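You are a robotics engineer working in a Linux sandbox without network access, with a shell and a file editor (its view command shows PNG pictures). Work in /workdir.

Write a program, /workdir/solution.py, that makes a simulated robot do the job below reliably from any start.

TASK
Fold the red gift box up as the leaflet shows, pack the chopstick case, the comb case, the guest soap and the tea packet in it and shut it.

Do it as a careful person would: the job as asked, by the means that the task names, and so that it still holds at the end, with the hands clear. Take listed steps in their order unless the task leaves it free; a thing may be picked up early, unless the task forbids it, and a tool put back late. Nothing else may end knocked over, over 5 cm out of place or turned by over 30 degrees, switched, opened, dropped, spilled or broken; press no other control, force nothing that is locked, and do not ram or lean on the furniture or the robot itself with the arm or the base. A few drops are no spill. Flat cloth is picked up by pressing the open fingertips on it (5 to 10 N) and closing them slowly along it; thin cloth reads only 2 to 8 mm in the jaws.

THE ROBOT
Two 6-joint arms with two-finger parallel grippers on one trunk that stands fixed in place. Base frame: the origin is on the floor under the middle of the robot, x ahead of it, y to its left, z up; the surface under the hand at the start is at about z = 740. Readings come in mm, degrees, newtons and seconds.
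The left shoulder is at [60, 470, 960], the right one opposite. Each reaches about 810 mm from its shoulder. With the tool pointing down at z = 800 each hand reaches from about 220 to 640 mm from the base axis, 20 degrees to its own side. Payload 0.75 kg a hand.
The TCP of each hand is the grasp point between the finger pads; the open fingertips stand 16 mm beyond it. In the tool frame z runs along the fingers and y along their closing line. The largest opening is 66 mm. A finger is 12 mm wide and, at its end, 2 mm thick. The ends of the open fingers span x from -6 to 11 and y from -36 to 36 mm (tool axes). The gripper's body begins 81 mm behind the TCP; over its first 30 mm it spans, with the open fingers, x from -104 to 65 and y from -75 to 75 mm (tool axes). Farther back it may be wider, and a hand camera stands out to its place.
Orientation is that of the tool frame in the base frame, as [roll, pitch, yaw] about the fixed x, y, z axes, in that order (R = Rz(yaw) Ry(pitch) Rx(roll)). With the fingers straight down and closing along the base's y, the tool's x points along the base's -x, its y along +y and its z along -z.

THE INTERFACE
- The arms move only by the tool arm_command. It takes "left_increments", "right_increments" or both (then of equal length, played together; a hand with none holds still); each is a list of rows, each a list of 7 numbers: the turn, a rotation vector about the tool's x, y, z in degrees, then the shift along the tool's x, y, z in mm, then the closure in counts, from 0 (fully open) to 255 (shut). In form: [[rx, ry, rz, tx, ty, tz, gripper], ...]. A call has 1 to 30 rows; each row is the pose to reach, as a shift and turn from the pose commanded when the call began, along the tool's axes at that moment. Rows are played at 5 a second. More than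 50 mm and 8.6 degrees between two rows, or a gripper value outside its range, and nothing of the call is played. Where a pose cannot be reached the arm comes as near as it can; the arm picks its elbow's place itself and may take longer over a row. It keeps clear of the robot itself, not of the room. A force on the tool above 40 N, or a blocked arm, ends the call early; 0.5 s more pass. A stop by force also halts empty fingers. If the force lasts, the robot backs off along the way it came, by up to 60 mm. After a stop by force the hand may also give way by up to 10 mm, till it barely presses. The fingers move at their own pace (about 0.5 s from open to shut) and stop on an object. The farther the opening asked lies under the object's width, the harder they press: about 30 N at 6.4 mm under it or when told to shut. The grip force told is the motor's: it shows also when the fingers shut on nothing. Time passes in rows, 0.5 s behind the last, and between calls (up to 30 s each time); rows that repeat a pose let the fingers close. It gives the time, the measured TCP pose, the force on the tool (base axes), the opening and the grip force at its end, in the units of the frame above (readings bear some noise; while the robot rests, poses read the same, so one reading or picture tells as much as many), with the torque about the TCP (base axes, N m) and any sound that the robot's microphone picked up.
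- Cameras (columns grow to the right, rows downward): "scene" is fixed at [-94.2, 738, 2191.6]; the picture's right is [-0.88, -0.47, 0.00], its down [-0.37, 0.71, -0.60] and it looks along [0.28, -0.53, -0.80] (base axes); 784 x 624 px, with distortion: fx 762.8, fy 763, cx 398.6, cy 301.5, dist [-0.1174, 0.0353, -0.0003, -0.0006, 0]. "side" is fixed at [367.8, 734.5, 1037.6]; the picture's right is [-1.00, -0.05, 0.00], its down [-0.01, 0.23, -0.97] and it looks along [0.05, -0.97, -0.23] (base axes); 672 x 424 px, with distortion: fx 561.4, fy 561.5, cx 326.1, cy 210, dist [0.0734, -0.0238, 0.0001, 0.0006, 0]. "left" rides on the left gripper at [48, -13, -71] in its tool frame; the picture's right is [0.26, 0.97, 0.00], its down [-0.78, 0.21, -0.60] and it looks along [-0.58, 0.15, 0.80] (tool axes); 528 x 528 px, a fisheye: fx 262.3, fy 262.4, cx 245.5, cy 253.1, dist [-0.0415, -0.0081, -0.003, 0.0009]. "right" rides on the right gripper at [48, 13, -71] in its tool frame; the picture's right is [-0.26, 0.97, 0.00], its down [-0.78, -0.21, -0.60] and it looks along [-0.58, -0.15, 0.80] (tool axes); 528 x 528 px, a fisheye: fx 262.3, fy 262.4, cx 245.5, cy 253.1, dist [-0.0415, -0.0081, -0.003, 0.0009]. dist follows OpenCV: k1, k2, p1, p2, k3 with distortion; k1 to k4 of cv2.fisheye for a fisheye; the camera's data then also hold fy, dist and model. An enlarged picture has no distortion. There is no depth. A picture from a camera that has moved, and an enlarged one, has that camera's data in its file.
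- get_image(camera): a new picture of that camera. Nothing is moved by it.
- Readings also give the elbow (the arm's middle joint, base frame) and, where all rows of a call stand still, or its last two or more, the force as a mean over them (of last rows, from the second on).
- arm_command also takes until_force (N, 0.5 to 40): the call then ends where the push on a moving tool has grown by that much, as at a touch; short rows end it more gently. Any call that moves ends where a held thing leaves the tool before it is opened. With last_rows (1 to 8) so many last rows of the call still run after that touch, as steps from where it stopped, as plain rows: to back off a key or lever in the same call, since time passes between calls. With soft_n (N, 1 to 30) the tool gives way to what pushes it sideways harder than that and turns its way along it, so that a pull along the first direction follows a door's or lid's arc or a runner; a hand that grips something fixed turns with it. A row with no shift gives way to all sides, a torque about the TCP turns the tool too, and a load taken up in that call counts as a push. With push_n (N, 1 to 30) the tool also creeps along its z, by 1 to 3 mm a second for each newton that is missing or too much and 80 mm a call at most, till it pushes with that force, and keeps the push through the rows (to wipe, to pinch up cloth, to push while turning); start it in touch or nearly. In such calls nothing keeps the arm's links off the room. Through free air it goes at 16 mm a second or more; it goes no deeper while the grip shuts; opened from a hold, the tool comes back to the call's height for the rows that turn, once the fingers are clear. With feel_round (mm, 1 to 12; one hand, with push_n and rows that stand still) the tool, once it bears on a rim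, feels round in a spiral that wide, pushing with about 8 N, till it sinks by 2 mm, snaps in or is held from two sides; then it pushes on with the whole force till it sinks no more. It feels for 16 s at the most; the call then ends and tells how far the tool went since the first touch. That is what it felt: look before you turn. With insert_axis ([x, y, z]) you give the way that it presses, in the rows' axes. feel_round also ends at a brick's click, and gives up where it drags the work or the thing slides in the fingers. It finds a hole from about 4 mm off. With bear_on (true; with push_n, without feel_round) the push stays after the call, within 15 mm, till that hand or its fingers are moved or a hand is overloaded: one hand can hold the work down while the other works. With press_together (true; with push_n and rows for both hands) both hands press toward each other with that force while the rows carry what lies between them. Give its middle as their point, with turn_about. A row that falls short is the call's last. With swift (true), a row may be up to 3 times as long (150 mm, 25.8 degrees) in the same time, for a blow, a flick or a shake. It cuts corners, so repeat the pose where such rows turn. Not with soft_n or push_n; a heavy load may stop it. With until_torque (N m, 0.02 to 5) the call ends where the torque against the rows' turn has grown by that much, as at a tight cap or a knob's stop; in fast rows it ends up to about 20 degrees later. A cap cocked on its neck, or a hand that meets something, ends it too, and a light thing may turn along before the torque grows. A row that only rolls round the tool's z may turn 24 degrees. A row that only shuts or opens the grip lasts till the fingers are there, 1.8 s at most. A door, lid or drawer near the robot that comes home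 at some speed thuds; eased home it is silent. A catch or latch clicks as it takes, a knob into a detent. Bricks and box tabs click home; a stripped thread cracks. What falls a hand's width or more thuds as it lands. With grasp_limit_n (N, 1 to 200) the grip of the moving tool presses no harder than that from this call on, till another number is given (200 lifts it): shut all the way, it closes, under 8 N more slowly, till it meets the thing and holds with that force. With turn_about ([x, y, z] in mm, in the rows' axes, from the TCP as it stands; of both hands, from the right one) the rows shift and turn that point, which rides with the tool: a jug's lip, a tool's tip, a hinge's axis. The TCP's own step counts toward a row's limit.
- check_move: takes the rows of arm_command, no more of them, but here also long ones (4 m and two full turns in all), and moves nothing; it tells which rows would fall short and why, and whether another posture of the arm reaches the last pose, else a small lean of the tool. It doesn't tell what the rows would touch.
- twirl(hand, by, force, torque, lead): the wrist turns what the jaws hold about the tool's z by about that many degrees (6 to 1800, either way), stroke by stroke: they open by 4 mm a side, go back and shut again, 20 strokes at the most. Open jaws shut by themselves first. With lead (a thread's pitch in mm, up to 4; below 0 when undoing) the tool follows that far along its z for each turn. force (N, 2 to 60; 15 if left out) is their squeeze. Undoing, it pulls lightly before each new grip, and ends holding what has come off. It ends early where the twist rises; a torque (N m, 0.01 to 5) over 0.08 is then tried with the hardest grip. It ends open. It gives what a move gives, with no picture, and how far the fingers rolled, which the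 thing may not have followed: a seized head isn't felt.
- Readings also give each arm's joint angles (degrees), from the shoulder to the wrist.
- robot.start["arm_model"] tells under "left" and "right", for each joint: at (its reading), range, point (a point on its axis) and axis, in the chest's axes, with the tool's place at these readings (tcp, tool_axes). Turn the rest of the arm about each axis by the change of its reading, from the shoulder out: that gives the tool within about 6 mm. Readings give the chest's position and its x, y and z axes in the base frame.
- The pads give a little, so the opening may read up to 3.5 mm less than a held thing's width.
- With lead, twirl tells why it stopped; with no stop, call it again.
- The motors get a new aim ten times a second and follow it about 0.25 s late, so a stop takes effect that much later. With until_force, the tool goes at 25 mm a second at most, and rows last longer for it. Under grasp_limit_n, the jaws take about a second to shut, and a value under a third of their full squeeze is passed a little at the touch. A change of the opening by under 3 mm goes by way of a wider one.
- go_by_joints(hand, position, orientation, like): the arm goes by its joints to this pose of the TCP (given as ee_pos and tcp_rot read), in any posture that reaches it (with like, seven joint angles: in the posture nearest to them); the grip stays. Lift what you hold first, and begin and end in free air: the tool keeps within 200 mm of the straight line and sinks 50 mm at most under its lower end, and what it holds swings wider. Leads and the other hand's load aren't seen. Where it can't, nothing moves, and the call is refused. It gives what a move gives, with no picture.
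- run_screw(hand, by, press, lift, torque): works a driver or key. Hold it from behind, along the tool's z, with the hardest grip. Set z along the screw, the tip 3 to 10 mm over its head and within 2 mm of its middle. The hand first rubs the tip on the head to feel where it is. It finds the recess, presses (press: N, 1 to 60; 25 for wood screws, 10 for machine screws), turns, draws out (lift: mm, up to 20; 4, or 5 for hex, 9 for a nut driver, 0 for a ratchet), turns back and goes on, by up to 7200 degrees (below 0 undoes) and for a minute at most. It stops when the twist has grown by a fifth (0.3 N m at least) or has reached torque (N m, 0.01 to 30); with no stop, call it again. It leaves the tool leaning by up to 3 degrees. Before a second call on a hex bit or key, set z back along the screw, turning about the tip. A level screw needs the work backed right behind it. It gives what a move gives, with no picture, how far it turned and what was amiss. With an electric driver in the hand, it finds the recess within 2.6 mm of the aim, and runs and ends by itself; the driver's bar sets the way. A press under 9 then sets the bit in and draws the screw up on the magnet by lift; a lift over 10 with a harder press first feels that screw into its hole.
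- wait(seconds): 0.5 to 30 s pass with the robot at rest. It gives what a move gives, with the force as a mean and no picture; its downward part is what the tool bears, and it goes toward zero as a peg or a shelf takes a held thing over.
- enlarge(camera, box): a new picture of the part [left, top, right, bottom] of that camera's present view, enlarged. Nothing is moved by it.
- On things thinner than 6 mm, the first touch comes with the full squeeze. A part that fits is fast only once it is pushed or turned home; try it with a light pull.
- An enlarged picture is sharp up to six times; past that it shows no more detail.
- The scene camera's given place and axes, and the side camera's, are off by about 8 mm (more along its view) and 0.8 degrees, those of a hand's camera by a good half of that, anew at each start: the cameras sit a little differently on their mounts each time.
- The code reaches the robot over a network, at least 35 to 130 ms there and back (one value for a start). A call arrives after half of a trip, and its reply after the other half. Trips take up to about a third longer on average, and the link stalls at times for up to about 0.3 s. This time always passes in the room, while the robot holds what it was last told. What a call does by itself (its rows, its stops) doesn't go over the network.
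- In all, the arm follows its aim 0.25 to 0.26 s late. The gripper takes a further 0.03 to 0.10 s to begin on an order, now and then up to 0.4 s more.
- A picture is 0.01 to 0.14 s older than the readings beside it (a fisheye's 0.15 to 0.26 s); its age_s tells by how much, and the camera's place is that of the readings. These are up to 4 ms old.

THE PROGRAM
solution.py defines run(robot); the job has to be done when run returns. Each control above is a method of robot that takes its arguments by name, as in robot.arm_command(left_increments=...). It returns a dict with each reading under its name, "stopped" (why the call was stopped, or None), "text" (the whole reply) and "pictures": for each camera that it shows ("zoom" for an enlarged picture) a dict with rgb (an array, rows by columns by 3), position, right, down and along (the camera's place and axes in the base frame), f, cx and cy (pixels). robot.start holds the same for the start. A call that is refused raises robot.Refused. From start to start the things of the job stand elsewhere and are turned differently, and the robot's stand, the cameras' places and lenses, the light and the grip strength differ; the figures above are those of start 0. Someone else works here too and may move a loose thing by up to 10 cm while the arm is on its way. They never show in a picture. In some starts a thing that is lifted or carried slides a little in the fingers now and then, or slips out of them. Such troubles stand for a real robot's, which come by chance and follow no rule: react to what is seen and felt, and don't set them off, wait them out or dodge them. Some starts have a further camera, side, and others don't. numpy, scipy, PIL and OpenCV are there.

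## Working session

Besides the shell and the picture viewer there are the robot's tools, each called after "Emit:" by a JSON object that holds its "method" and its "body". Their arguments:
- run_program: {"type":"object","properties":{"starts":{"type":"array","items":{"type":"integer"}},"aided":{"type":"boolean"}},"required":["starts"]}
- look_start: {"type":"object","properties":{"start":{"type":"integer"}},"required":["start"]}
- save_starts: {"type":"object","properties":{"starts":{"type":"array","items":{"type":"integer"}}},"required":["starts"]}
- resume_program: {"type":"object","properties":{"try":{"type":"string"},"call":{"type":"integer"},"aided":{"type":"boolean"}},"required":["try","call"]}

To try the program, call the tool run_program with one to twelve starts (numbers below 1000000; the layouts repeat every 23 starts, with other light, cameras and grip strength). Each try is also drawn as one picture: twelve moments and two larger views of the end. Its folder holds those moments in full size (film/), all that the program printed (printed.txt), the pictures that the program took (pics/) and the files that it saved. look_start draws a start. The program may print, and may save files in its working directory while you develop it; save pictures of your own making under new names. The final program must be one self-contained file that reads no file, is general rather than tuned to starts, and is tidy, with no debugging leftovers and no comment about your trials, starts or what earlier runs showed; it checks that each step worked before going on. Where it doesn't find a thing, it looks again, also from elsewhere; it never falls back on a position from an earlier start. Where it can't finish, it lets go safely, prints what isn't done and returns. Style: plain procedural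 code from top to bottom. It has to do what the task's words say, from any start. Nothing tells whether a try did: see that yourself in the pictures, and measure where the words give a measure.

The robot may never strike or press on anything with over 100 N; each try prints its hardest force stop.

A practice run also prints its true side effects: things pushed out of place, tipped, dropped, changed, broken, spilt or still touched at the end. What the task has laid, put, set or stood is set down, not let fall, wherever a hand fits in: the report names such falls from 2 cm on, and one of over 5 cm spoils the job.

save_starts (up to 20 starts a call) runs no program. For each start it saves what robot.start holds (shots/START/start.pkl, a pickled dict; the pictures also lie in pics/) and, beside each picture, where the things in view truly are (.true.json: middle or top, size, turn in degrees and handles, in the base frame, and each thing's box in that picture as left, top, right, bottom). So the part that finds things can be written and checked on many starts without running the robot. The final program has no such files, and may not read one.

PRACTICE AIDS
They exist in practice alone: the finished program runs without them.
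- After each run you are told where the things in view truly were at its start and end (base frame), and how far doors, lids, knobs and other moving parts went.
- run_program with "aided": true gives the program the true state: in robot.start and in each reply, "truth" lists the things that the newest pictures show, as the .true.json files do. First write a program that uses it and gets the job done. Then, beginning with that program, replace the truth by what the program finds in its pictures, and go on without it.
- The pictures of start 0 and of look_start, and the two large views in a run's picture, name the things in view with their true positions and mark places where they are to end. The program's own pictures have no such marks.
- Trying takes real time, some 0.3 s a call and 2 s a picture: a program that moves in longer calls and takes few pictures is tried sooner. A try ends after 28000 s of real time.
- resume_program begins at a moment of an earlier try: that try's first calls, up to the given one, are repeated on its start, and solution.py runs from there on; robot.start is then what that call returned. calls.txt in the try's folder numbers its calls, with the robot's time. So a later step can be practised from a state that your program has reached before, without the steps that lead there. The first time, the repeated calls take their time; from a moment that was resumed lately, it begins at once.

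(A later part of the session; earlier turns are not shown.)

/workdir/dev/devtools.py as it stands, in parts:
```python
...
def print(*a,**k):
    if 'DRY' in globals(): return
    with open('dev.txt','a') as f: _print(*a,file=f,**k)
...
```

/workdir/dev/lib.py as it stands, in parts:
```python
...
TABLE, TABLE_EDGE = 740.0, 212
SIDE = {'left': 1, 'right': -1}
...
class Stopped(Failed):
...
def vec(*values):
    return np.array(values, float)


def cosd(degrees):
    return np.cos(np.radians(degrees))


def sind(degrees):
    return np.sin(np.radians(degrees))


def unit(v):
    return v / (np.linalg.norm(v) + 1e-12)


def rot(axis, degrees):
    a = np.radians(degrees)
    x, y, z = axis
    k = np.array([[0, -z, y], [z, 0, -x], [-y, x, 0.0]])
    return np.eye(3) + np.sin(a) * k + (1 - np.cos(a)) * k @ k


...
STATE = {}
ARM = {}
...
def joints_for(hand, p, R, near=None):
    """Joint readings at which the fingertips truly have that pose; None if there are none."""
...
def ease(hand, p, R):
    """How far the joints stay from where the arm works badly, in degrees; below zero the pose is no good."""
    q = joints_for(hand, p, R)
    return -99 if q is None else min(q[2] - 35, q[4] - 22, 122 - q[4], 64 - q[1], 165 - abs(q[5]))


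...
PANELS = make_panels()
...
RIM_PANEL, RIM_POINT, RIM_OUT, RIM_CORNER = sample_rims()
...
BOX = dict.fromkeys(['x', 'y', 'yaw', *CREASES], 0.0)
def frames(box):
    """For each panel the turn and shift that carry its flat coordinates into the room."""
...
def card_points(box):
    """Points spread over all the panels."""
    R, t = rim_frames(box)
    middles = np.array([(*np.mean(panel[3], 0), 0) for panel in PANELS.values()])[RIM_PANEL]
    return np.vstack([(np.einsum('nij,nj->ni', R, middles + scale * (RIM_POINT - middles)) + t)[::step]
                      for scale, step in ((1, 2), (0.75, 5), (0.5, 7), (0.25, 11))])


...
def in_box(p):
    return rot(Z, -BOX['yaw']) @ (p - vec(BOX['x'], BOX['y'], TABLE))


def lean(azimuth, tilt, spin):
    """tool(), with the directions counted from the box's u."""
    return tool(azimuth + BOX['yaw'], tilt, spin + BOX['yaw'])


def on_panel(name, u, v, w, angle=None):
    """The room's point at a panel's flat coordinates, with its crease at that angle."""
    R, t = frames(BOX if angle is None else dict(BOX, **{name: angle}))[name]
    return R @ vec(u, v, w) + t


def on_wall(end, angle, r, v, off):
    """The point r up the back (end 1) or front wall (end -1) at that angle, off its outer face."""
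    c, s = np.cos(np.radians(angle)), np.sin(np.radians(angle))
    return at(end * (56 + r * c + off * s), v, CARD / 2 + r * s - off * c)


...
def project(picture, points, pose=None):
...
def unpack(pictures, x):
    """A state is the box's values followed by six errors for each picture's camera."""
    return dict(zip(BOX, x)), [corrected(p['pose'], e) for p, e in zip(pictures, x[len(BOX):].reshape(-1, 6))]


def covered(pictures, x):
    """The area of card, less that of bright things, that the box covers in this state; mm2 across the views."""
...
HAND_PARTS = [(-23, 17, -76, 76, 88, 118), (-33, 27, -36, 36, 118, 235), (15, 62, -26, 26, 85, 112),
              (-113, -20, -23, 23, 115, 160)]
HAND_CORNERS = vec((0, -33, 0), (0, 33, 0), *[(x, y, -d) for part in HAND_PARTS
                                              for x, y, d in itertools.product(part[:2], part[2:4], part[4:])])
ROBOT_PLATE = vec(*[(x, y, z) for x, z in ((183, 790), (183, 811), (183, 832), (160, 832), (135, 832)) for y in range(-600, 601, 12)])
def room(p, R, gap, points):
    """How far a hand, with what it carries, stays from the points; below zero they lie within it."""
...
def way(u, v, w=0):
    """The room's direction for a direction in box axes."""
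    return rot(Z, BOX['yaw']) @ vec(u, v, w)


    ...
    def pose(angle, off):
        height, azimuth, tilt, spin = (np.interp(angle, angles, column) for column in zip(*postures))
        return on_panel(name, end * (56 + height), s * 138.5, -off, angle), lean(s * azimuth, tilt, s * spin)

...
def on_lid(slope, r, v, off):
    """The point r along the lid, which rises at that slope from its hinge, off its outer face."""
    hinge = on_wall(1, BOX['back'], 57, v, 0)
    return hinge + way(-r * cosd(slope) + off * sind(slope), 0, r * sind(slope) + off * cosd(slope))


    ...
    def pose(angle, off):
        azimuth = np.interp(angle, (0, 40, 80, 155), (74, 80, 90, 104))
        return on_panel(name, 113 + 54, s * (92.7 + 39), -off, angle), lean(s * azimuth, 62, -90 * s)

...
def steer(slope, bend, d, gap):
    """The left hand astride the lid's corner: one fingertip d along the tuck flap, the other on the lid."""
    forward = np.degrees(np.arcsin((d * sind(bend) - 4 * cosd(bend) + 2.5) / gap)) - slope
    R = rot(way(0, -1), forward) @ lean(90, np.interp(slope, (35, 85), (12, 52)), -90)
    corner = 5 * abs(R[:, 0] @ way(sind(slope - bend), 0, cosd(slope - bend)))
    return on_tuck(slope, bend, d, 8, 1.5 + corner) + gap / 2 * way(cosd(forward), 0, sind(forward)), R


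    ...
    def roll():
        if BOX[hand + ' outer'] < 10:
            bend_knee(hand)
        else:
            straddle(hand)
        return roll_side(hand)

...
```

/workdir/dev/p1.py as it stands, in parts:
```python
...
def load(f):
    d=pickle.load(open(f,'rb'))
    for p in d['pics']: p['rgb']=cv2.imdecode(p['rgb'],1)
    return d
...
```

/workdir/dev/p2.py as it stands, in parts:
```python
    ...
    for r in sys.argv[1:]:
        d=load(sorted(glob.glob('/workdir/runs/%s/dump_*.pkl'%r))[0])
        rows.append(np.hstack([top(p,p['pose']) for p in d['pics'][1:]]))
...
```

```bash
cd /workdir && cat > dev/s2.py <<'E'
import sys; sys.path.insert(0,'/workdir/dev'); from p1 import *
STATE['carrying']=None
for h in SIDE: ARM[h]=dict(offset=np.zeros(6),shift=np.zeros(3))
def pts(names,step=1):
    F=frames(BOX); out=[]
    for n in names:
        o=np.array(PANELS[n][3],float); m=o.mean(0); ring=np.linspace(o,np.roll(o,1,0),25).reshape(-1,2)
        q=np.vstack([m+s*(ring-m) for s in (1,.85,.7,.5,.3)]); out.append(np.c_[q,np.zeros(len(q))]@F[n][0].T+F[n][1])
    return np.vstack(out)
def parts(p,R,P):
    x,y,d=((P-p)@R*(1,1,-1)).T; y=abs(y); wide,thick=np.interp(d,(0,46,66,88),(5,22,28,22)),np.interp(d,(0,46,66),(1.5,22,27)); out=[]
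    for x0,x1,y0,y1,d0,d1 in [(-wide,wide,0*wide,thick,0*wide,88+0*wide)]+HAND_PARTS:
        b=np.maximum([x0-x,y0-y,d0-d],[x-x1,y-y1,d-d1]); out.append((np.linalg.norm(np.maximum(b,0),axis=0)+np.minimum(b.max(0),0)).min())
    return np.round(out).astype(int)
def show(hand,postures,angles=(0,15,40,80,110,135,150)):
    s=SIDE[hand]; BOX.update(dict.fromkeys(BOX,0.)); BOX.update(x=372 if s>0 else 420,y=-92 if s>0 else 40,back=85.5,front=85,lid=1); BOX['right top']=38; BOX['right inner']=5
    name=hand+' back ear'
    for a in (0,15,30,40,50,60,70,80,95,110,125,135,150):
        r,h,az,t,sp=(np.interp(a,angles,c) for c in zip(*postures))
        p,R=on_panel(name,56+h,s*(98.5+r),-6,a),lean(s*az,t,s*sp); BOX[name]=a
        print(a,in_box(p),'wing',parts(p,R,pts([hand+' wing','lid','back'])),'flap',parts(p,R,pts([hand+' outer',hand+' inner',hand+' front ear'])),'table %.0f'%(p[2]+(HAND_CORNERS[2:]@R[2]).min()-TABLE),'ease %.0f'%ease(hand,p,R))
if __name__=='__main__':
  show('left',[(40,)+q for q in ((25, 76, 52, 0), (24, 80, 52, 0), (22, 85, 51, 0), (16, 90, 48, 0), (14, 96, 48, 0), (14, 99, 48, 0),(14, 100, 48, 0))])
  show('right',[(40,)+q for q in ((36, 76, 50, 0), (36, 80, 50, 0), (36, 85, 48, 0), (36, 90, 42, 0), (36, 94, 41, 0), (36, 98, 41, 0),(36, 100, 42, 0))])
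E
python3 dev/s2.py
```

```text
0 [ 63.9 138.5  25.2] wing [36 19 67 48 82] flap [24 45 83 61 93] table 17 ease 12
15 [ 53.3 138.7  25. ] wing [37 19 67 50 76] flap [23 42 79 59 86] table 17 ease 15
30 [ 43.  136.1  24.6] wing [35 15 63 53 70] flap [22 38 77 58 82] table 18 ease 17
40 [ 36.7 133.   24.3] wing [32 11 60 55 66] flap [22 35 75 58 80] table 19 ease 19
50 [ 30.9 128.8  23.3] wing [29  8 55 57 61] flap [21 32 74 58 79] table 20 ease 19
60 [ 25.9 123.7  22.2] wing [26 12 48 58 54] flap [20 29 72 57 78] table 21 ease 16
70 [ 21.9 117.8  21. ] wing [22 18 42 60 48] flap [19 25 71 54 78] table 22 ease 14
80 [ 19.  111.4  19.7] wing [20 22 36 62 40] flap [18 23 71 46 79] table 22 ease 12
95 [ 16.9 101.   18.9] wing [21 28 31 66 31] flap [17 20 69 34 79] table 21 ease 9
110 [17.6 90.5 17.8] wing [23 30 28 67 21] flap [18 19 67 23 79] table 19 ease 6
125 [21.  80.5 17.5] wing [20 28 25 65 11] flap [22 18 65 17 79] table 19 ease 4
135 [24.7 74.5 17.3] wing [17 26 22 63  5] flap [24 18 63 16 79] table 18 ease 3
150 [32.  66.9 16.7] wing [10 19 16 56 -2] flap [25 17 63 21 79] table 18 ease 2
0 [  64.8 -138.5   36.2] wing [28 17 63 45 79] flap [17 40 70 39 80] table 32 ease 12
15 [  54.3 -138.7   37. ] wing [28 16 63 47 73] flap [15 38 67 37 72] table 33 ease 15
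30 [  44.1 -136.1   37.8] wing [25 12 59 49 66] flap [17 35 65 36 67] table 37 ease 18
40 [  37.8 -133.    38.3] wing [21  9 55 51 61] flap [20 33 63 36 65] table 39 ease 19
50 [  32.1 -128.8   38.7] wing [16  7 48 53 55] flap [24 31 62 37 65] table 43 ease 21
60 [  27.3 -123.7   39.1] wing [12 12 40 55 47] flap [28 29 61 39 64] table 47 ease 21
70 [  23.4 -117.8   39.4] wing [11 17 33 57 39] flap [34 26 61 42 65] table 51 ease 19
80 [  20.6 -111.4   39.6] wing [15 21 26 59 30] flap [38 24 62 45 67] table 54 ease 17
95 [  18.6 -101.    39.8] wing [18 25 22 62 19] flap [38 18 62 50 69] table 55 ease 14
110 [ 19.3 -90.5  39.7] wing [18 26 21 63  8] flap [39 14 62 48 72] table 56 ease 12
125 [ 22.7 -80.5  39.5] wing [16 24 19 61 -1] flap [42 15 64 42 76] table 55 ease 10
135 [ 26.4 -74.5  39.2] wing [14 22 17 59 -4] flap [45 19 66 39 79] table 55 ease 9
150 [ 33.7 -66.9  38.6] wing [ 7 16 13 53 -9] flap [49 22 66 37 81] table 52 ease 8
```

```bash
cd /workdir && cat > dev/s3.py <<'E'
from s2 import *
def opt(hand,base,angles=(0,15,40,80,110,135,150)):
    s=SIDE[hand]; BOX.update(dict.fromkeys(BOX,0.)); BOX.update(x=372 if s>0 else 420,y=-92 if s>0 else 40,back=85.5,front=85,lid=1); BOX['right top']=38; BOX['right inner']=5
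    name=hand+' back ear'; W=pts([hand+' wing','lid','back']); F=pts([hand+' outer',hand+' inner',hand+' front ear'])
    for a,b in zip(angles,base):
        res=[]
        for r,h,az,t,sp in itertools.product([b[0]],b[1]+vec(-4,0,4),b[2]+vec(-4,0,4,8),b[3]+vec(0,3,6,9,12),(-20,-10,0,10,20)):
            p,R=on_panel(name,56+h,s*(98.5+r),-6,a),lean(s*az,t,s*sp)
            w,f,tb,e=parts(p,R,W),parts(p,R,F),p[2]+(HAND_CORNERS[2:]@R[2]).min()-TABLE,ease(hand,p,R)
            res.append((min(w[0]+8,w[1:].min(),f.min()+4,tb+6,e+16),(r,h,az,t,sp),w,f.min(),round(tb),round(e)))
        res.sort(key=lambda r:-r[0]); print(a,*[str(tuple(int(v) for v in r[1]))+'%s f%d t%d e%d'%r[2:] for r in res[:2]])
opt('left',[(42,25, 76, 52, 0), (42,24, 80, 52, 0), (42,22, 85, 51, 0), (40,18, 90, 48, 0), (34,18, 96, 48, 0), (31,18, 99, 48, 0),(30,18, 100, 48, 0)])
opt('right',[(42,32, 76, 50, 0), (42,32, 80, 50, 0), (42,32, 85, 48, 0), (40,32, 90, 42, 0), (34,32, 94, 41, 0), (31,32, 98, 41, 0),(30,32, 100, 42, 0)])
E
cd dev && time python3 s3.py
```

```text
0 (42, 29, 76, 52, 20)[29 36 65 43 91] f28 t24 e13 (42, 29, 80, 52, 20)[30 32 65 45 89] f28 t22 e15
15 (42, 28, 76, 52, 20)[31 27 63 45 85] f25 t23 e14 (42, 24, 76, 52, 20)[33 27 63 45 85] f21 t19 e14
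40 (42, 26, 89, 51, -20)[28 34 57 69 59] f26 t24 e17 (42, 26, 93, 51, -20)[30 39 59 72 59] f25 t24 e14
80 (40, 22, 86, 48, -20)[21 29 34 66 28] f23 t27 e16 (40, 22, 90, 48, -20)[25 34 39 70 27] f23 t27 e12
110 (34, 22, 96, 51, 0)[17 25 28 62 28] f20 t21 e9 (34, 22, 96, 48, 0)[16 24 24 62 23] f24 t27 e7
135 (31, 18, 103, 51, 10)[13 20 22 58 22] f16 t16 e3 (31, 22, 103, 51, 10)[13 20 22 58 22] f19 t20 e3
150 (30, 18, 104, 51, 10)[ 8 16 16 54 16] f15 t16 e2 (30, 22, 104, 51, 10)[ 8 16 16 54 16] f19 t20 e2
0 (42, 36, 72, 50, 20)[23 37 61 39 89] f23 t36 e10 (42, 36, 72, 50, 10)[25 27 61 43 86] f21 t33 e10
15 (42, 36, 76, 50, 20)[25 24 60 42 82] f16 t35 e13 (42, 36, 80, 50, 20)[27 21 62 44 82] f15 t34 e15
40 (42, 36, 89, 48, -10)[20 21 53 61 59] f15 t40 e21 (42, 36, 93, 48, -10)[22 26 55 65 59] f15 t39 e19
80 (40, 36, 94, 42, 0)[18 26 30 63 31] f24 t54 e13 (40, 36, 98, 42, 0)[22 31 35 68 31] f25 t53 e10
110 (34, 36, 102, 41, 10)[17 22 23 63 18] f14 t56 e6 (34, 36, 98, 41, 10)[14 16 17 58 17] f14 t55 e9
135 (31, 36, 106, 44, 10)[14 21 21 60 11] f10 t48 e3 (31, 32, 106, 44, 10)[14 21 20 60 11] f6 t44 e2
150 (30, 36, 108, 48, 10)[11 20 20 57 11] f7 t39 e2 (30, 36, 104, 48, 10)[ 7 14 13 53 11] f6 t40 e6
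real	0m6.782s
user	0m6.906s
sys	0m0.072s
```

```bash
cd /workdir/dev && python3 - <<'E'
from s2 import *
show('left',[(41,25,76,52,0), (41,24,80,52,-4), (42,23,88,51,-12), (40,19,91,49,-8), (35,17,96,50,0), (32,17,100,51,5), (31,17,102,51,6)])
show('right',[(41,35,76,50,0), (41,35,80,50,-2), (42,35,89,48,-10), (40,35,94,43,-4), (35,36,98,43,3), (32,36,101,45,5), (31,36,103,46,6)])
E
```

```text
0 [ 63.9 139.5  25.2] wing [37 19 68 49 82] flap [24 46 83 61 94] table 17 ease 13
15 [ 53.1 139.7  25.1] wing [38 19 68 52 75] flap [23 43 79 58 88] table 18 ease 15
30 [ 42.3 137.5  25.3] wing [33 16 63 59 69] flap [23 39 77 55 85] table 20 ease 18
40 [ 35.5 134.5  25.4] wing [30 23 58 65 64] flap [23 37 75 50 85] table 20 ease 18
50 [ 29.9 129.8  24.9] wing [27 26 54 66 58] flap [23 34 74 50 83] table 21 ease 17
60 [ 25.2 124.2  24.2] wing [25 28 49 67 51] flap [22 30 72 51 83] table 21 ease 15
70 [ 21.7 118.   23.5] wing [24 30 44 67 45] flap [21 26 71 51 83] table 22 ease 14
80 [ 19.3 111.4  22.7] wing [23 30 39 67 38] flap [20 23 70 47 83] table 22 ease 12
95 [ 19.6 101.2  21.7] wing [21 28 33 66 31] flap [19 19 68 36 80] table 20 ease 10
110 [22.5 92.2 20.4] wing [18 26 28 63 26] flap [20 17 66 27 78] table 18 ease 8
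125 [26.8 84.4 20.1] wing [15 23 23 60 21] flap [23 16 65 21 76] table 16 ease 6
135 [30.5 80.1 19.8] wing [12 21 19 58 18] flap [24 15 64 19 75] table 15 ease 5
150 [36.7 74.7 19.3] wing [ 8 17 14 53 13] flap [25 14 63 21 75] table 15 ease 3
0 [  64.7 -139.5   35.2] wing [29 17 64 46 80] flap [16 40 70 39 80] table 31 ease 11
15 [  53.9 -139.7   36. ] wing [30 17 64 49 73] flap [14 38 67 36 72] table 32 ease 15
30 [  43.2 -137.5   36.9] wing [25 13 59 55 66] flap [13 35 65 34 68] table 37 ease 19
40 [  36.4 -134.5   37.4] wing [21 21 53 61 59] flap [14 33 63 32 67] table 39 ease 21
50 [  30.9 -129.8   37.8] wing [19 23 48 62 53] flap [19 31 62 30 66] table 42 ease 20
60 [  26.3 -124.2   38.2] wing [18 26 42 63 45] flap [24 28 60 30 65] table 44 ease 17
70 [  22.9 -118.    38.5] wing [19 28 37 64 38] flap [29 25 59 33 65] table 47 ease 15
80 [  20.5 -111.4   38.7] wing [20 29 32 65 30] flap [35 22 58 37 66] table 50 ease 13
95 [  21.  -101.2   39.1] wing [19 28 27 64 22] flap [37 16 57 45 67] table 51 ease 11
110 [ 24.  -92.2  39.4] wing [17 25 22 62 16] flap [38 11 57 44 68] table 51 ease 9
125 [ 28.3 -84.4  39. ] wing [14 23 19 60 11] flap [40  8 56 39 68] table 48 ease 8
135 [ 32.  -80.1  38.7] wing [12 20 16 57  8] flap [42  9 56 37 67] table 46 ease 7
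150 [ 38.2 -74.7  38.3] wing [ 7 16 13 53  4] flap [44 10 56 35 67] table 44 ease 6
```

```bash
cd /workdir && cat > dev/s4.py <<'E'
import sys; sys.path.insert(0,'/workdir/dev'); from p1 import *
def contrast(picture,pose,box,name):
    R,t=frames(box)[name]; own=RIM_PANEL==list(PANELS).index(name)
    axis,point=PANELS[name][2],vec(*PANELS[name][1],0)
    own&=np.linalg.norm(np.cross(RIM_POINT-point,axis),axis=1)>12
    a,b=(project(picture,(RIM_POINT[own]+k*RIM_OUT[own])@R.T+t,pose) for k in (-1,1))
    c,n=(a+b)/2,(b-a); al=project(picture,(RIM_POINT[own]+np.cross(RIM_OUT[own],Z))@R.T+t,pose)-c
    nn=np.stack([al[:,1],-al[:,0]],1)/np.linalg.norm(al,axis=1)[:,None]
    L=np.log(cv2.GaussianBlur(picture['rgb'][...,0].astype(np.float32),(0,0),0.7)+3)
    w=2.0*picture['f']/np.linalg.norm(pose[1]-t)*1.5 if picture['camera']=='scene' else 2
    v=[map_coordinates(L,(c+k*w*nn).T[::-1],order=1) for k in (-1,1)]
    return np.minimum(np.abs(v[0]-v[1]),0.25).mean()
if __name__=='__main__':
  A=np.arange(0,121,5)
  for f in sorted(sum([glob.glob('/workdir/runs/%s/dump_*.pkl'%r) for r in sys.argv[2:]],[])):
    d=pickle.load(open(f,'rb'))
    if d['label']!='look': continue
    names=[n for n in d['loose'] if sys.argv[1] in n]
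    if not names: continue
    d=load(f); name=names[0]; box,poses=unpack(d['pics'],d['x'])
    S=np.array([[contrast(p,q,dict(box,**{name:a}),name) for a in A] for p,q in zip(d['pics'],poses)])
    T=S.sum(0); k=T.argmax()
    print(f.split('/')[3][2:],d['n'],name,'true',d['truth'][name]['now'],'best',A[S.argmax(1)],A[k],'%.2f'%T[k],'2nd %.2f'%T[abs(A-A[k])>15].max(),'| fish %.2f %.2f'%(S[1].max(),S[1][abs(A-A[S[1].argmax()])>15].max()))
E
python3 dev/s4.py ear '064*' '061*' | sort -k3,4
```

```text
1_start69 287 left back ear true 87.4 best [70 90] 90 0.37 2nd 0.28 | fish 0.23 0.16
1_start70 252 left back ear true 90.5 best [95 90] 90 0.35 2nd 0.21 | fish 0.18 0.13
1_start71 264 left back ear true 90.2 best [90 90] 90 0.37 2nd 0.25 | fish 0.21 0.14
1_start72 285 left back ear true 88.4 best [85 90] 90 0.46 2nd 0.34 | fish 0.23 0.15
1_start74 274 left back ear true 89.4 best [ 0 90] 95 0.33 2nd 0.32 | fish 0.21 0.11
1_start75 262 left back ear true 89.1 best [50 90] 90 0.28 2nd 0.24 | fish 0.20 0.13
1_start76 273 left back ear true 88.9 best [ 0 90] 0 0.34 2nd 0.30 | fish 0.17 0.14
1_start78 260 left back ear true 89.9 best [95 90] 90 0.42 2nd 0.29 | fish 0.22 0.15
1_start80 277 left back ear true 90.6 best [90 90] 90 0.47 2nd 0.32 | fish 0.23 0.16
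4_start81 264 left back ear true 89.8 best [90 90] 90 0.41 2nd 0.22 | fish 0.19 0.13
4_start82 267 left back ear true 87.9 best [90 90] 90 0.43 2nd 0.23 | fish 0.23 0.15
4_start83 254 left back ear true 89.0 best [ 0 90] 90 0.32 2nd 0.29 | fish 0.22 0.13
4_start84 281 left back ear true 91.1 best [90 90] 90 0.41 2nd 0.27 | fish 0.22 0.14
4_start85 266 left back ear true 88.8 best [90 90] 90 0.35 2nd 0.28 | fish 0.19 0.13
4_start87 265 left back ear true 87.6 best [ 0 90] 90 0.39 2nd 0.35 | fish 0.19 0.13
4_start88 285 left back ear true 89.0 best [90 90] 90 0.46 2nd 0.25 | fish 0.23 0.13
4_start89 326 left back ear true 90.2 best [90 90] 90 0.38 2nd 0.28 | fish 0.20 0.13
4_start90 264 left back ear true 74.6 best [70 75] 75 0.43 2nd 0.22 | fish 0.23 0.14
4_start91 264 left back ear true 89.7 best [90 90] 90 0.44 2nd 0.26 | fish 0.23 0.14
4_start96 281 left back ear true 88.2 best [85 90] 90 0.41 2nd 0.24 | fish 0.22 0.13
1_start69 306 left front ear true 88.0 best [10 90] 0 0.33 2nd 0.33 | fish 0.20 0.15
1_start70 271 left front ear true 87.1 best [85  0] 0 0.23 2nd 0.21 | fish 0.16 0.13
1_start71 283 left front ear true 87.2 best [40 90] 0 0.29 2nd 0.28 | fish 0.20 0.15
1_start72 304 left front ear true 84.9 best [85 85] 85 0.45 2nd 0.29 | fish 0.24 0.17
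1_start74 293 left front ear true 87.6 best [20 90] 0 0.28 2nd 0.28 | fish 0.18 0.16
1_start75 281 left front ear true 87.4 best [90 90] 90 0.32 2nd 0.28 | fish 0.17 0.15
1_start76 292 left front ear true 87.8 best [80  0] 0 0.26 2nd 0.23 | fish 0.16 0.16
1_start78 279 left front ear true 87.7 best [85 90] 90 0.40 2nd 0.30 | fish 0.22 0.16
1_start80 296 left front ear true 87.3 best [100  90] 90 0.41 2nd 0.28 | fish 0.23 0.15
4_start81 283 left front ear true 88.3 best [95  0] 95 0.30 2nd 0.24 | fish 0.16 0.13
4_start82 286 left front ear true 86.8 best [90 90] 90 0.45 2nd 0.28 | fish 0.23 0.16
4_start83 273 left front ear true 88.3 best [ 0 90] 90 0.30 2nd 0.29 | fish 0.20 0.15
4_start84 300 left front ear true 87.1 best [90 90] 90 0.45 2nd 0.36 | fish 0.23 0.17
4_start85 285 left front ear true 88.2 best [85 90] 90 0.31 2nd 0.26 | fish 0.16 0.15
4_start87 284 left front ear true 87.8 best [90 90] 90 0.34 2nd 0.29 | fish 0.19 0.17
4_start88 304 left front ear true 87.6 best [90 90] 90 0.44 2nd 0.28 | fish 0.21 0.15
4_start89 345 left front ear true 87.3 best [90  0] 90 0.33 2nd 0.32 | fish 0.16 0.16
4_start90 283 left front ear true 85.8 best [85 85] 85 0.44 2nd 0.34 | fish 0.22 0.15
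4_start91 283 left front ear true 89.3 best [85 90] 90 0.38 2nd 0.21 | fish 0.22 0.16
4_start96 300 left front ear true 87.8 best [90 90] 90 0.34 2nd 0.26 | fish 0.20 0.17
1_start69 396 right back ear true 87.1 best [85 85] 85 0.44 2nd 0.27 | fish 0.24 0.13
1_start70 361 right back ear true 89.6 best [85 90] 90 0.43 2nd 0.26 | fish 0.23 0.12
1_start71 375 right back ear true 88.4 best [115  85] 90 0.34 2nd 0.27 | fish 0.23 0.13
1_start72 394 right back ear true 89.7 best [95 90] 90 0.48 2nd 0.34 | fish 0.24 0.13
1_start74 385 right back ear true 88.2 best [ 5 90] 90 0.40 2nd 0.32 | fish 0.24 0.12
1_start75 371 right back ear true 86.0 best [115  85] 85 0.34 2nd 0.26 | fish 0.23 0.12
1_start76 382 right back ear true 88.1 best [ 5 90] 90 0.39 2nd 0.33 | fish 0.24 0.12
1_start80 386 right back ear true 87.4 best [85 90] 85 0.47 2nd 0.35 | fish 0.23 0.12
4_start81 378 right back ear true 47.9 best [20 45] 20 0.32 2nd 0.29 | fish 0.20 0.17
4_start83 368 right back ear true 86.9 best [100  85] 85 0.33 2nd 0.28 | fish 0.23 0.13
4_start84 397 right back ear true 88.6 best [90 90] 90 0.48 2nd 0.23 | fish 0.24 0.12
4_start85 380 right back ear true 89.4 best [90 90] 90 0.46 2nd 0.28 | fish 0.23 0.12
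4_start89 440 right back ear true 87.6 best [85 85] 85 0.42 2nd 0.26 | fish 0.23 0.12
4_start91 378 right back ear true 85.9 best [85 85] 85 0.46 2nd 0.26 | fish 0.23 0.13
1_start69 407 right front ear true 86.8 best [85 85] 85 0.48 2nd 0.39 | fish 0.25 0.19
1_start70 372 right front ear true 88.0 best [90 85] 90 0.37 2nd 0.27 | fish 0.25 0.20
1_start71 386 right front ear true 87.8 best [45 90] 85 0.37 2nd 0.27 | fish 0.25 0.20
1_start72 405 right front ear true 89.3 best [25 90] 85 0.42 2nd 0.30 | fish 0.25 0.20
1_start74 396 right front ear true 90.3 best [90 90] 90 0.47 2nd 0.29 | fish 0.25 0.20
1_start75 382 right front ear true 88.7 best [60 90] 85 0.41 2nd 0.33 | fish 0.25 0.19
1_start76 393 right front ear true 87.8 best [85 85] 85 0.44 2nd 0.24 | fish 0.25 0.19
1_start80 397 right front ear true 90.1 best [70 90] 85 0.41 2nd 0.30 | fish 0.25 0.20
4_start81 389 right front ear true 88.6 best [120  85] 85 0.32 2nd 0.26 | fish 0.24 0.19
4_start83 379 right front ear true 88.6 best [85 90] 85 0.46 2nd 0.28 | fish 0.25 0.20
4_start84 408 right front ear true 89.0 best [90 90] 90 0.47 2nd 0.36 | fish 0.25 0.20
4_start85 391 right front ear true 88.3 best [90 90] 90 0.44 2nd 0.35 | fish 0.24 0.20
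4_start89 451 right front ear true 87.7 best [ 0 90] 90 0.44 2nd 0.41 | fish 0.25 0.19
4_start91 389 right front ear true 87.1 best [85 85] 85 0.40 2nd 0.26 | fish 0.25 0.20
```

```bash
cd /workdir && python3 dev/s4.py wing '064*' '061*' | sort -k3,4; cat > dev/s5.py <<'E'
import sys; sys.path.insert(0,'/workdir/dev'); from p1 import *
A=np.arange(0,111,10)
for f in sorted(sum([glob.glob('/workdir/runs/%s/dump_*.pkl'%r) for r in sys.argv[2:]],[])):
    d=pickle.load(open(f,'rb'))
    if d['label']!='look': continue
    names=[n for n in d['loose'] if sys.argv[1] in n]
    if not names: continue
    d=load(f); name=names[0]; x=d['x']; k=list(BOX).index(name); BOX.update(zip(BOX,x)); c0=covered(d['pics'],x)
    print(f.split('/')[3][2:],d['n'],name,'true',d['truth'][name]['now'],'fit %.0f'%x[k],[round(covered(d['pics'],np.r_[x[:k],a,x[k+1:]])-c0) for a in A])
E
python3 dev/s5.py ear '064_start8[1-4]' '064_start90' | sort -k3,4;  python3 dev/s5.py wing '064*'; python3 dev/s5.py lid '064*' '061_start7[46]'
```

```text
1_start70 555 left wing true 87.3 best [85 90] 90 0.50 2nd 0.34 | fish 0.25 0.21
1_start72 571 left wing true 87.8 best [30 90] 30 0.34 2nd 0.30 | fish 0.25 0.21
1_start74 557 left wing true 87.9 best [85 90] 90 0.48 2nd 0.31 | fish 0.25 0.24
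1_start76 557 left wing true 87.9 best [90 90] 90 0.46 2nd 0.36 | fish 0.25 0.25
1_start80 589 left wing true 86.9 best [95 90] 90 0.41 2nd 0.35 | fish 0.25 0.23
4_start85 567 left wing true 90.7 best [10 90] 90 0.47 2nd 0.29 | fish 0.25 0.25
4_start89 627 left wing true 88.7 best [20 90] 95 0.33 2nd 0.32 | fish 0.25 0.21
4_start91 604 left wing true 93.1 best [95 95] 95 0.50 2nd 0.33 | fish 0.25 0.23
1_start70 588 right wing true 88.0 best [85 25] 90 0.46 2nd 0.28 | fish 0.25 0.23
1_start72 604 right wing true 87.6 best [ 5 25] 25 0.32 2nd 0.26 | fish 0.25 0.25
1_start74 590 right wing true 88.0 best [15 25] 25 0.31 2nd 0.26 | fish 0.24 0.24
1_start76 590 right wing true 92.5 best [10 25] 25 0.34 2nd 0.25 | fish 0.25 0.23
1_start80 622 right wing true 88.9 best [ 0 90] 90 0.29 2nd 0.28 | fish 0.25 0.21
4_start85 600 right wing true 88.9 best [90 25] 90 0.37 2nd 0.26 | fish 0.25 0.23
4_start89 660 right wing true 87.3 best [85 25] 90 0.37 2nd 0.35 | fish 0.24 0.22
4_start91 637 right wing true 88.2 best [85 95] 90 0.49 2nd 0.30 | fish 0.25 0.24
4_start81 264 left back ear true 89.8 fit 88 [-1583, -960, -451, -103, 0, 0, 0, 0, 0, 0, 0, 0]
4_start82 267 left back ear true 87.9 fit 88 [-1530, -955, -412, -67, 0, 0, 0, 0, 0, 0, 0, 0]
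4_start83 254 left back ear true 89.0 fit 88 [-2512, -1705, -852, -193, 0, 0, 0, 0, 0, 0, 0, 0]
4_start84 281 left back ear true 91.1 fit 88 [-1972, -1380, -674, -118, 0, 0, 0, 0, 0, 0, 0, 0]
4_start90 264 left back ear true 74.6 fit 88 [-1706, -1138, -644, -233, 0, 0, 0, 0, 0, 0, 0, 0]
4_start81 283 left front ear true 88.3 fit 88 [-2711, -1636, -806, -402, -62, 0, 0, 0, 0, 0, 0, 0]
4_start82 286 left front ear true 86.8 fit 88 [-1113, -318, -32, 0, 0, 0, 0, 0, 0, 0, 0, 0]
4_start83 273 left front ear true 88.3 fit 88 [-755, -177, 0, 0, 0, 0, 0, 0, 0, 0, 0, 0]
4_start84 300 left front ear true 87.1 fit 88 [-887, -159, 0, 0, 0, 0, 0, 0, 0, 0, 0, 0]
4_start90 283 left front ear true 85.8 fit 88 [-1337, -661, -212, 0, 0, 0, 0, 0, 0, 0, 0, 0]
4_start81 378 right back ear true 47.9 fit 88 [-978, -374, -23, 0, 0, 0, 0, 0, 0, 0, 0, 0]
4_start83 368 right back ear true 86.9 fit 88 [-1394, -749, -204, -3, 0, 0, 0, 0, 0, 0, 0, 0]
4_start84 397 right back ear true 88.6 fit 90 [-1605, -917, -373, -186, -130, -86, -62, -34, -19, 0, 5, -13]
4_start81 389 right front ear true 88.6 fit 89 [-858, -424, -381, -306, -247, -187, -134, -78, -27, 5, -16, -69]
4_start83 379 right front ear true 88.6 fit 88 [-397, 0, 0, 0, 0, 0, 0, 0, 0, 0, 0, 0]
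4_start84 408 right front ear true 89.0 fit 88 [-459, -6, 0, 0, 0, 0, 0, 0, 0, 0, 0, 0]
4_start85 567 left wing true 90.7 fit 88 [-3682, -2030, -755, 0, 0, 0, 0, 0, 0, 0, 0, 0]
4_start85 600 right wing true 88.9 fit 90 [-3526, -2390, -1070, -428, -328, -307, -337, -226, -82, 0, -73, -199]
4_start89 627 left wing true 88.7 fit 88 [-3547, -2436, -1153, 0, 0, 0, 0, 0, 0, 0, 0, 0]
4_start89 660 right wing true 87.3 fit 88 [-4853, -3322, -1677, -433, -345, -297, -229, -169, -79, 8, -75, -216]
4_start91 604 left wing true 93.1 fit 88 [-6848, -5302, -3635, -2245, -1626, -922, -213, 0, 0, 0, 0, 0]
4_start91 637 right wing true 88.2 fit 89 [-4170, -3016, -1865, -1223, -1209, -1174, -950, -701, -387, 40, -328, -827]
1_start74 226 lid true 0.2 fit 0 [-50, -6870, -14920, -22850, -32132, -39675, -45425, -48596, -51306, -52234, -52346, -52780]
1_start74 239 lid true 2.4 fit 14 [-9790, -4074, -5745, -14089, -16936, -19737, -20633, -21354, -20427, -18493, -15124, -13799]
1_start74 252 lid true 2.4 fit 2 [-2202, -7389, -15866, -19826, -23976, -26099, -28734, -30125, -30143, -28258, -25204, -21573]
1_start74 264 lid true 2.3 fit 2 [-2275, -7114, -16046, -19407, -19388, -20237, -22466, -24849, -26040, -25841, -24483, -22440]
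1_start74 274 lid true 2.2 fit 5 [-2562, -3569, -13010, -20321, -22456, -22032, -22432, -23952, -25802, -26651, -26341, -25055]
1_start74 282 lid true 2.2 fit 2 [-1892, -8012, -16366, -18740, -18930, -20011, -22667, -24988, -25990, -25669, -24256, -21866]
1_start74 293 lid true 2.2 fit 2 [-1938, -7981, -16361, -18849, -18948, -19879, -22226, -24273, -25002, -24403, -22790, -20493]
1_start74 301 lid true 2.2 fit 2 [-1686, -8051, -16389, -18656, -18822, -19862, -22491, -24778, -25735, -25360, -23848, -21695]
1_start74 369 lid true 1.9 fit 2 [-1734, -8162, -16113, -19227, -20093, -21146, -22396, -22544, -22805, -22141, -20954, -19096]
1_start74 375 lid true 1.9 fit 1 [-1365, -7694, -15316, -18254, -19228, -21035, -22240, -22656, -22155, -21152, -20191, -18630]
1_start74 385 lid true 1.5 fit 2 [-1470, -7451, -15534, -19065, -20175, -21649, -22850, -23397, -22860, -22041, -21274, -19796]
1_start74 396 lid true 1.5 fit 2 [-1632, -7332, -15503, -19206, -20402, -21919, -23060, -23572, -23193, -22091, -20982, -19638]
1_start74 439 lid true 1.5 fit 1 [-821, -9239, -16761, -19399, -21594, -25104, -29199, -31359, -31408, -30191, -28239, -25339]
1_start74 449 lid true 1.5 fit 1 [-901, -10081, -20140, -25883, -30369, -31749, -33466, -33970, -33331, -31925, -29115, -25663]
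1_start74 466 lid true 1.5 fit 1 [-1101, -10100, -20538, -26461, -31217, -32876, -34569, -35316, -34470, -32107, -29339, -25648]
1_start74 484 lid true 1.5 fit 1 [-927, -10312, -20131, -25957, -30017, -31428, -32881, -33240, -32510, -31018, -28057, -24310]
1_start74 501 lid true 1.5 fit 1 [-942, -10477, -20136, -25835, -29694, -31113, -32643, -33038, -32412, -30857, -27747, -24038]
1_start74 517 lid true 1.1 fit 1 [-526, -10859, -20867, -26713, -31404, -33309, -34848, -35261, -34385, -32057, -29360, -25660]
1_start74 526 lid true 1.1 fit 1 [-579, -10009, -17894, -21289, -23469, -25403, -28741, -30926, -31557, -30638, -28842, -25533]
1_start74 537 lid true 1.8 fit 1 [-1152, -6490, -14946, -18225, -19789, -22390, -23777, -24194, -23138, -20761, -18898, -18582]
1_start74 557 lid true 0.4 fit -0 [68, -6578, -13113, -14975, -16741, -19331, -20688, -21004, -19871, -17248, -14919, -14154]
1_start74 570 lid true 0.4 fit 0 [-38, -8800, -17033, -20631, -21692, -23377, -24192, -24018, -22666, -20980, -19971, -19768]
1_start74 590 lid true 0.6 fit 0 [9, -8051, -15482, -18533, -19922, -21516, -22031, -21681, -20500, -18610, -17207, -16146]
1_start74 598 lid true 0.6 fit 0 [-73, -7952, -16610, -23683, -26101, -27588, -27768, -26826, -24203, -20380, -17805, -16643]
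1_start74 630 lid true 94.4 fit 80 [-11568, -8446, -6578, -7064, -6923, -6245, -4692, -2230, -45, 675, 675, 638]
1_start74 635 lid true 94.4 fit 81 [-16313, -13467, -11035, -10372, -9306, -7845, -5706, -2669, -125, 844, 844, 762]
1_start76 225 lid true -0.0 fit -0 [7, -6585, -14184, -22277, -30882, -37360, -43765, -47383, -50044, -51305, -51562, -51957]
1_start76 238 lid true 1.4 fit 1 [-803, -8923, -18090, -22042, -24880, -26364, -27494, -26921, -25355, -21653, -17860, -17307]
1_start76 251 lid true 1.3 fit 1 [-886, -8684, -17957, -23144, -26319, -28333, -30886, -32214, -31756, -29524, -26281, -23340]
1_start76 263 lid true 1.3 fit 1 [-768, -9021, -17569, -19930, -19696, -20578, -22546, -24415, -25761, -25319, -23280, -20696]
1_start76 273 lid true 1.1 fit 6 [-2958, -1865, -9658, -17716, -20480, -20116, -19778, -20561, -22167, -23330, -22901, -21212]
1_start76 281 lid true 1.1 fit 1 [-388, -9713, -17874, -19856, -19663, -20653, -22733, -24711, -26013, -25329, -23279, -20684]
1_start76 292 lid true 1.1 fit 1 [-391, -9690, -17817, -19690, -19479, -20366, -22292, -23961, -25189, -24434, -22220, -19525]
1_start76 300 lid true 1.1 fit 1 [-496, -9592, -17799, -19708, -19403, -20387, -22400, -24314, -25726, -25100, -22979, -20398]
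1_start76 366 lid true 0.8 fit 0 [-315, -9328, -18738, -23107, -23850, -24314, -25484, -25717, -25820, -25434, -24167, -22367]
1_start76 372 lid true 0.8 fit 1 [-316, -8483, -17160, -20432, -21030, -21899, -23140, -23554, -23009, -22485, -21505, -19756]
1_start76 382 lid true 0.8 fit 1 [-390, -7981, -17000, -20912, -21812, -22567, -23498, -24118, -23720, -23185, -22393, -20777]
1_start76 393 lid true 0.7 fit 1 [-339, -7948, -17003, -21176, -22058, -22874, -23890, -24441, -24004, -23194, -22290, -20643]
1_start76 435 lid true 0.7 fit -0 [15, -10486, -17621, -20524, -22623, -25998, -29819, -32068, -31945, -29990, -28237, -25771]
1_start76 445 lid true 0.7 fit 0 [-57, -11238, -21280, -27539, -30432, -32350, -33985, -34792, -34425, -32588, -29557, -25816]
1_start76 462 lid true 0.7 fit 0 [-30, -11563, -21605, -27943, -31300, -32964, -34535, -35624, -34867, -32667, -29350, -25645]
1_start76 480 lid true 0.7 fit 0 [-14, -11168, -21020, -27065, -29760, -31896, -33722, -34510, -33996, -32132, -28755, -24800]
1_start76 499 lid true 0.7 fit 0 [-48, -11624, -21864, -27603, -30296, -32420, -34296, -35188, -34765, -32837, -29426, -25547]
1_start76 517 lid true 0.7 fit 0 [-32, -11462, -22099, -27972, -31349, -33259, -34785, -35566, -34885, -32647, -29201, -25645]
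1_start76 526 lid true 0.7 fit 0 [-31, -10466, -18405, -21926, -23696, -25535, -28827, -31295, -32069, -31337, -28681, -25562]
1_start76 537 lid true 1.2 fit 1 [-535, -7167, -15867, -18492, -19824, -22359, -24044, -24557, -23517, -20892, -19704, -19708]
1_start76 557 lid true -0.9 fit -2 [-351, -7871, -14478, -15638, -17273, -19771, -21306, -21622, -20222, -17554, -16007, -15524]
1_start76 570 lid true -0.9 fit -1 [-341, -9383, -17755, -22402, -22791, -24328, -25079, -25006, -23900, -22474, -21824, -21584]
1_start76 590 lid true -1.4 fit -2 [-1043, -9868, -16981, -18808, -20337, -21870, -22513, -22280, -21259, -19579, -18193, -17277]
1_start76 598 lid true -1.4 fit -2 [-949, -10037, -18650, -23539, -25911, -27519, -27825, -26833, -24312, -20448, -18554, -17631]
1_start76 630 lid true 90.8 fit 83 [-11863, -10118, -8592, -8638, -8619, -7906, -6170, -3613, -661, 255, 255, 134]
1_start76 635 lid true 90.8 fit 83 [-16676, -14533, -12215, -11420, -10575, -9272, -6877, -4100, -801, 200, 200, -40]
4_start85 640 lid true 94.9 fit 89 [-13422, -8614, -5901, -5440, -5342, -5962, -5889, -4718, -2416, -11, 20, 20]
4_start85 645 lid true 94.9 fit 89 [-16916, -12587, -9890, -8456, -7470, -7342, -6354, -4380, -1479, 0, 0, -53]
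4_start89 700 lid true 8.3 fit 103 [2678, 7616, 5970, 3115, 963, 114, -366, -234, -212, 15, 15, -198]
4_start89 705 lid true 8.4 fit 91 [-4108, 2065, 6459, 474, -1019, -1775, -2341, -2212, -1419, -27, 0, -20]
4_start91 677 lid true 93.2 fit 90 [-19068, -15080, -11665, -10725, -8583, -6240, -5413, -3705, -1629, 3, 32, 5]
4_start91 682 lid true 93.2 fit 90 [-29426, -24204, -18306, -14577, -10502, -6622, -5468, -3770, -1621, 4, -1, -80]
```

```bash
cd /workdir/dev && python3 - <<'E'
from s2 import *
BOX.update(dict.fromkeys(BOX,0.)); BOX.update(x=345,y=-30,back=86,front=85,tuck=51)
for s in SIDE:
    BOX.update({s+' '+k:90 for k in ('outer','top','inner','back ear','front ear','wing')})
def cand(w,flip,v,h,gap):
    wrist=unit(way(*w)); across=unit(np.cross(way(1,0),wrist)); R=np.stack([np.cross(across,-wrist),across,-wrist],1)
    if (R[:,0]@way(1,0)>0)!=flip: R=R@rot(Z,180)
    return on_wall(-1,85,h,v,6),R
lefts=[steer(*st) for st in ((60,98,35,54),(40,107,33,50),(18,105,32,50))]
def on_top(slope, forward, gap):
    p = on_lid(slope, 68, 8, 2) - gap / 2 * way(cosd(forward), 0, sind(forward))
    return p, rot(way(0, -1), forward) @ lean(90, 12, -90)
lefts+=[on_top(13,13,58),on_top(-1,-6,66)]
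def cloud(p,R):
    P=[np.array(list(itertools.product(*[np.linspace(a,b,6) for a,b in zip(q[::2],q[1::2])])))*(1,1,-1) for q in HAND_PARTS]
    P.append(np.array([(x*w,s*(33+t),-d) for d,w,tt in ((0,5,1.5),(20,12,10),(46,22,22),(66,28,27)) for x in (-1,0,1) for s in (-1,1) for t in (0,tt)]))
    return p+np.vstack(P)@R.T
L=np.vstack([cloud(*l) for l in lefts]); C=card_points(BOX)
for w in ((-.47,-.6,.66),(-.42,-.7,.58),(-.42,-.78,.46),(-.5,-.7,.5),(-.4,-.55,.73)):
  for flip in (False,True):
    for v in (-15,-30):
      p,R=cand(w,flip,v,28,30); q=joints_for('right',p,R)
      print(w,flip,v,'ease %.0f'%ease('right',p,R),q,'box %.0f'%room(p,R,24,C[np.linalg.norm(C-p,axis=1)>30]),'plate %.0f'%room(p,R,24,ROBOT_PLATE),'left %.0f'%room(p,R,24,L),'table %.0f'%(p[2]+(HAND_CORNERS[2:]@R[2]).min()-TABLE))
E
```

```text
(-0.47, -0.6, 0.66) False -15 ease -50 [ 67.4  30.8 126.6  25.7 -27.8  50.1] box 3 plate -6 left 9 table 29
(-0.47, -0.6, 0.66) False -30 ease -51 [ 66.4  29.7 129.6  22.6 -29.4  52.5] box 3 plate -6 left 15 table 29
(-0.47, -0.6, 0.66) True -15 ease -50 [  68.5   31.2  126.6   27.   -28.3 -130.3] box 3 plate -19 left 9 table 27
(-0.47, -0.6, 0.66) True -30 ease -52 [  67.5   30.1  129.6   23.9  -29.9 -127.9] box 3 plate -19 left 16 table 27
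(-0.42, -0.7, 0.58) False -15 ease -59 [ 64.1  32.9 129.5   6.8 -37.   68.3] box 1 plate -2 left 20 table 16
(-0.42, -0.7, 0.58) False -30 ease -61 [ 62.8  32.  132.3   4.8 -39.   69.2] box 1 plate -4 left 22 table 16
(-0.42, -0.7, 0.58) True -15 ease -59 [  65.2   33.1  129.5    8.3  -37.4 -112.2] box 1 plate -20 left 20 table 14
(-0.42, -0.7, 0.58) True -30 ease -61 [  63.9   32.3  132.4    6.3  -39.4 -111.2] box 1 plate -20 left 22 table 14
(-0.42, -0.78, 0.46) False -15 ease -73 [ 62.5  37.3 131.4   1.  -51.3  75.9] box 1 plate -10 left 21 table -0
(-0.42, -0.78, 0.46) False -30 ease -76 [ 61.1  36.8 134.2  -0.7 -53.5  76.2] box 1 plate -9 left 32 table -0
(-0.42, -0.78, 0.46) True -15 ease -74 [  63.8   37.6  131.5    2.3  -51.6 -104.4] box 1 plate -14 left 21 table -2
(-0.42, -0.78, 0.46) True -30 ease -76 [  62.4   37.1  134.2    0.7  -53.9 -104.1] box 1 plate -14 left 32 table -2
(-0.5, -0.7, 0.5) False -15 ease -68 [ 67.1  35.7 130.4  15.1 -46.4  66.1] box 3 plate -12 left 20 table 6
(-0.5, -0.7, 0.5) False -30 ease -70 [ 65.9  35.1 133.3  13.3 -48.5  67.2] box 3 plate -11 left 27 table 6
(-0.5, -0.7, 0.5) True -15 ease -69 [  68.3   36.1  130.3   16.5  -46.7 -114.2] box 3 plate -16 left 20 table 4
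(-0.5, -0.7, 0.5) True -30 ease -71 [  67.1   35.5  133.2   14.6  -48.8 -113. ] box 3 plate -16 left 29 table 4
(-0.4, -0.55, 0.73) False -15 ease -39 [ 65.8  29.  123.8  28.5 -17.1  43.3] box 2 plate -2 left 1 table 41
(-0.4, -0.55, 0.73) False -30 ease -41 [ 64.7  27.7 126.9  23.7 -18.5  47.3] box 2 plate -2 left 12 table 41
(-0.4, -0.55, 0.73) True -15 ease -40 [  66.8   29.2  124.    30.   -17.7 -137.3] box 2 plate -12 left 1 table 39
(-0.4, -0.55, 0.73) True -30 ease -41 [  65.8   28.   127.    25.2  -19.1 -133.3] box 2 plate -14 left 12 table 39
```

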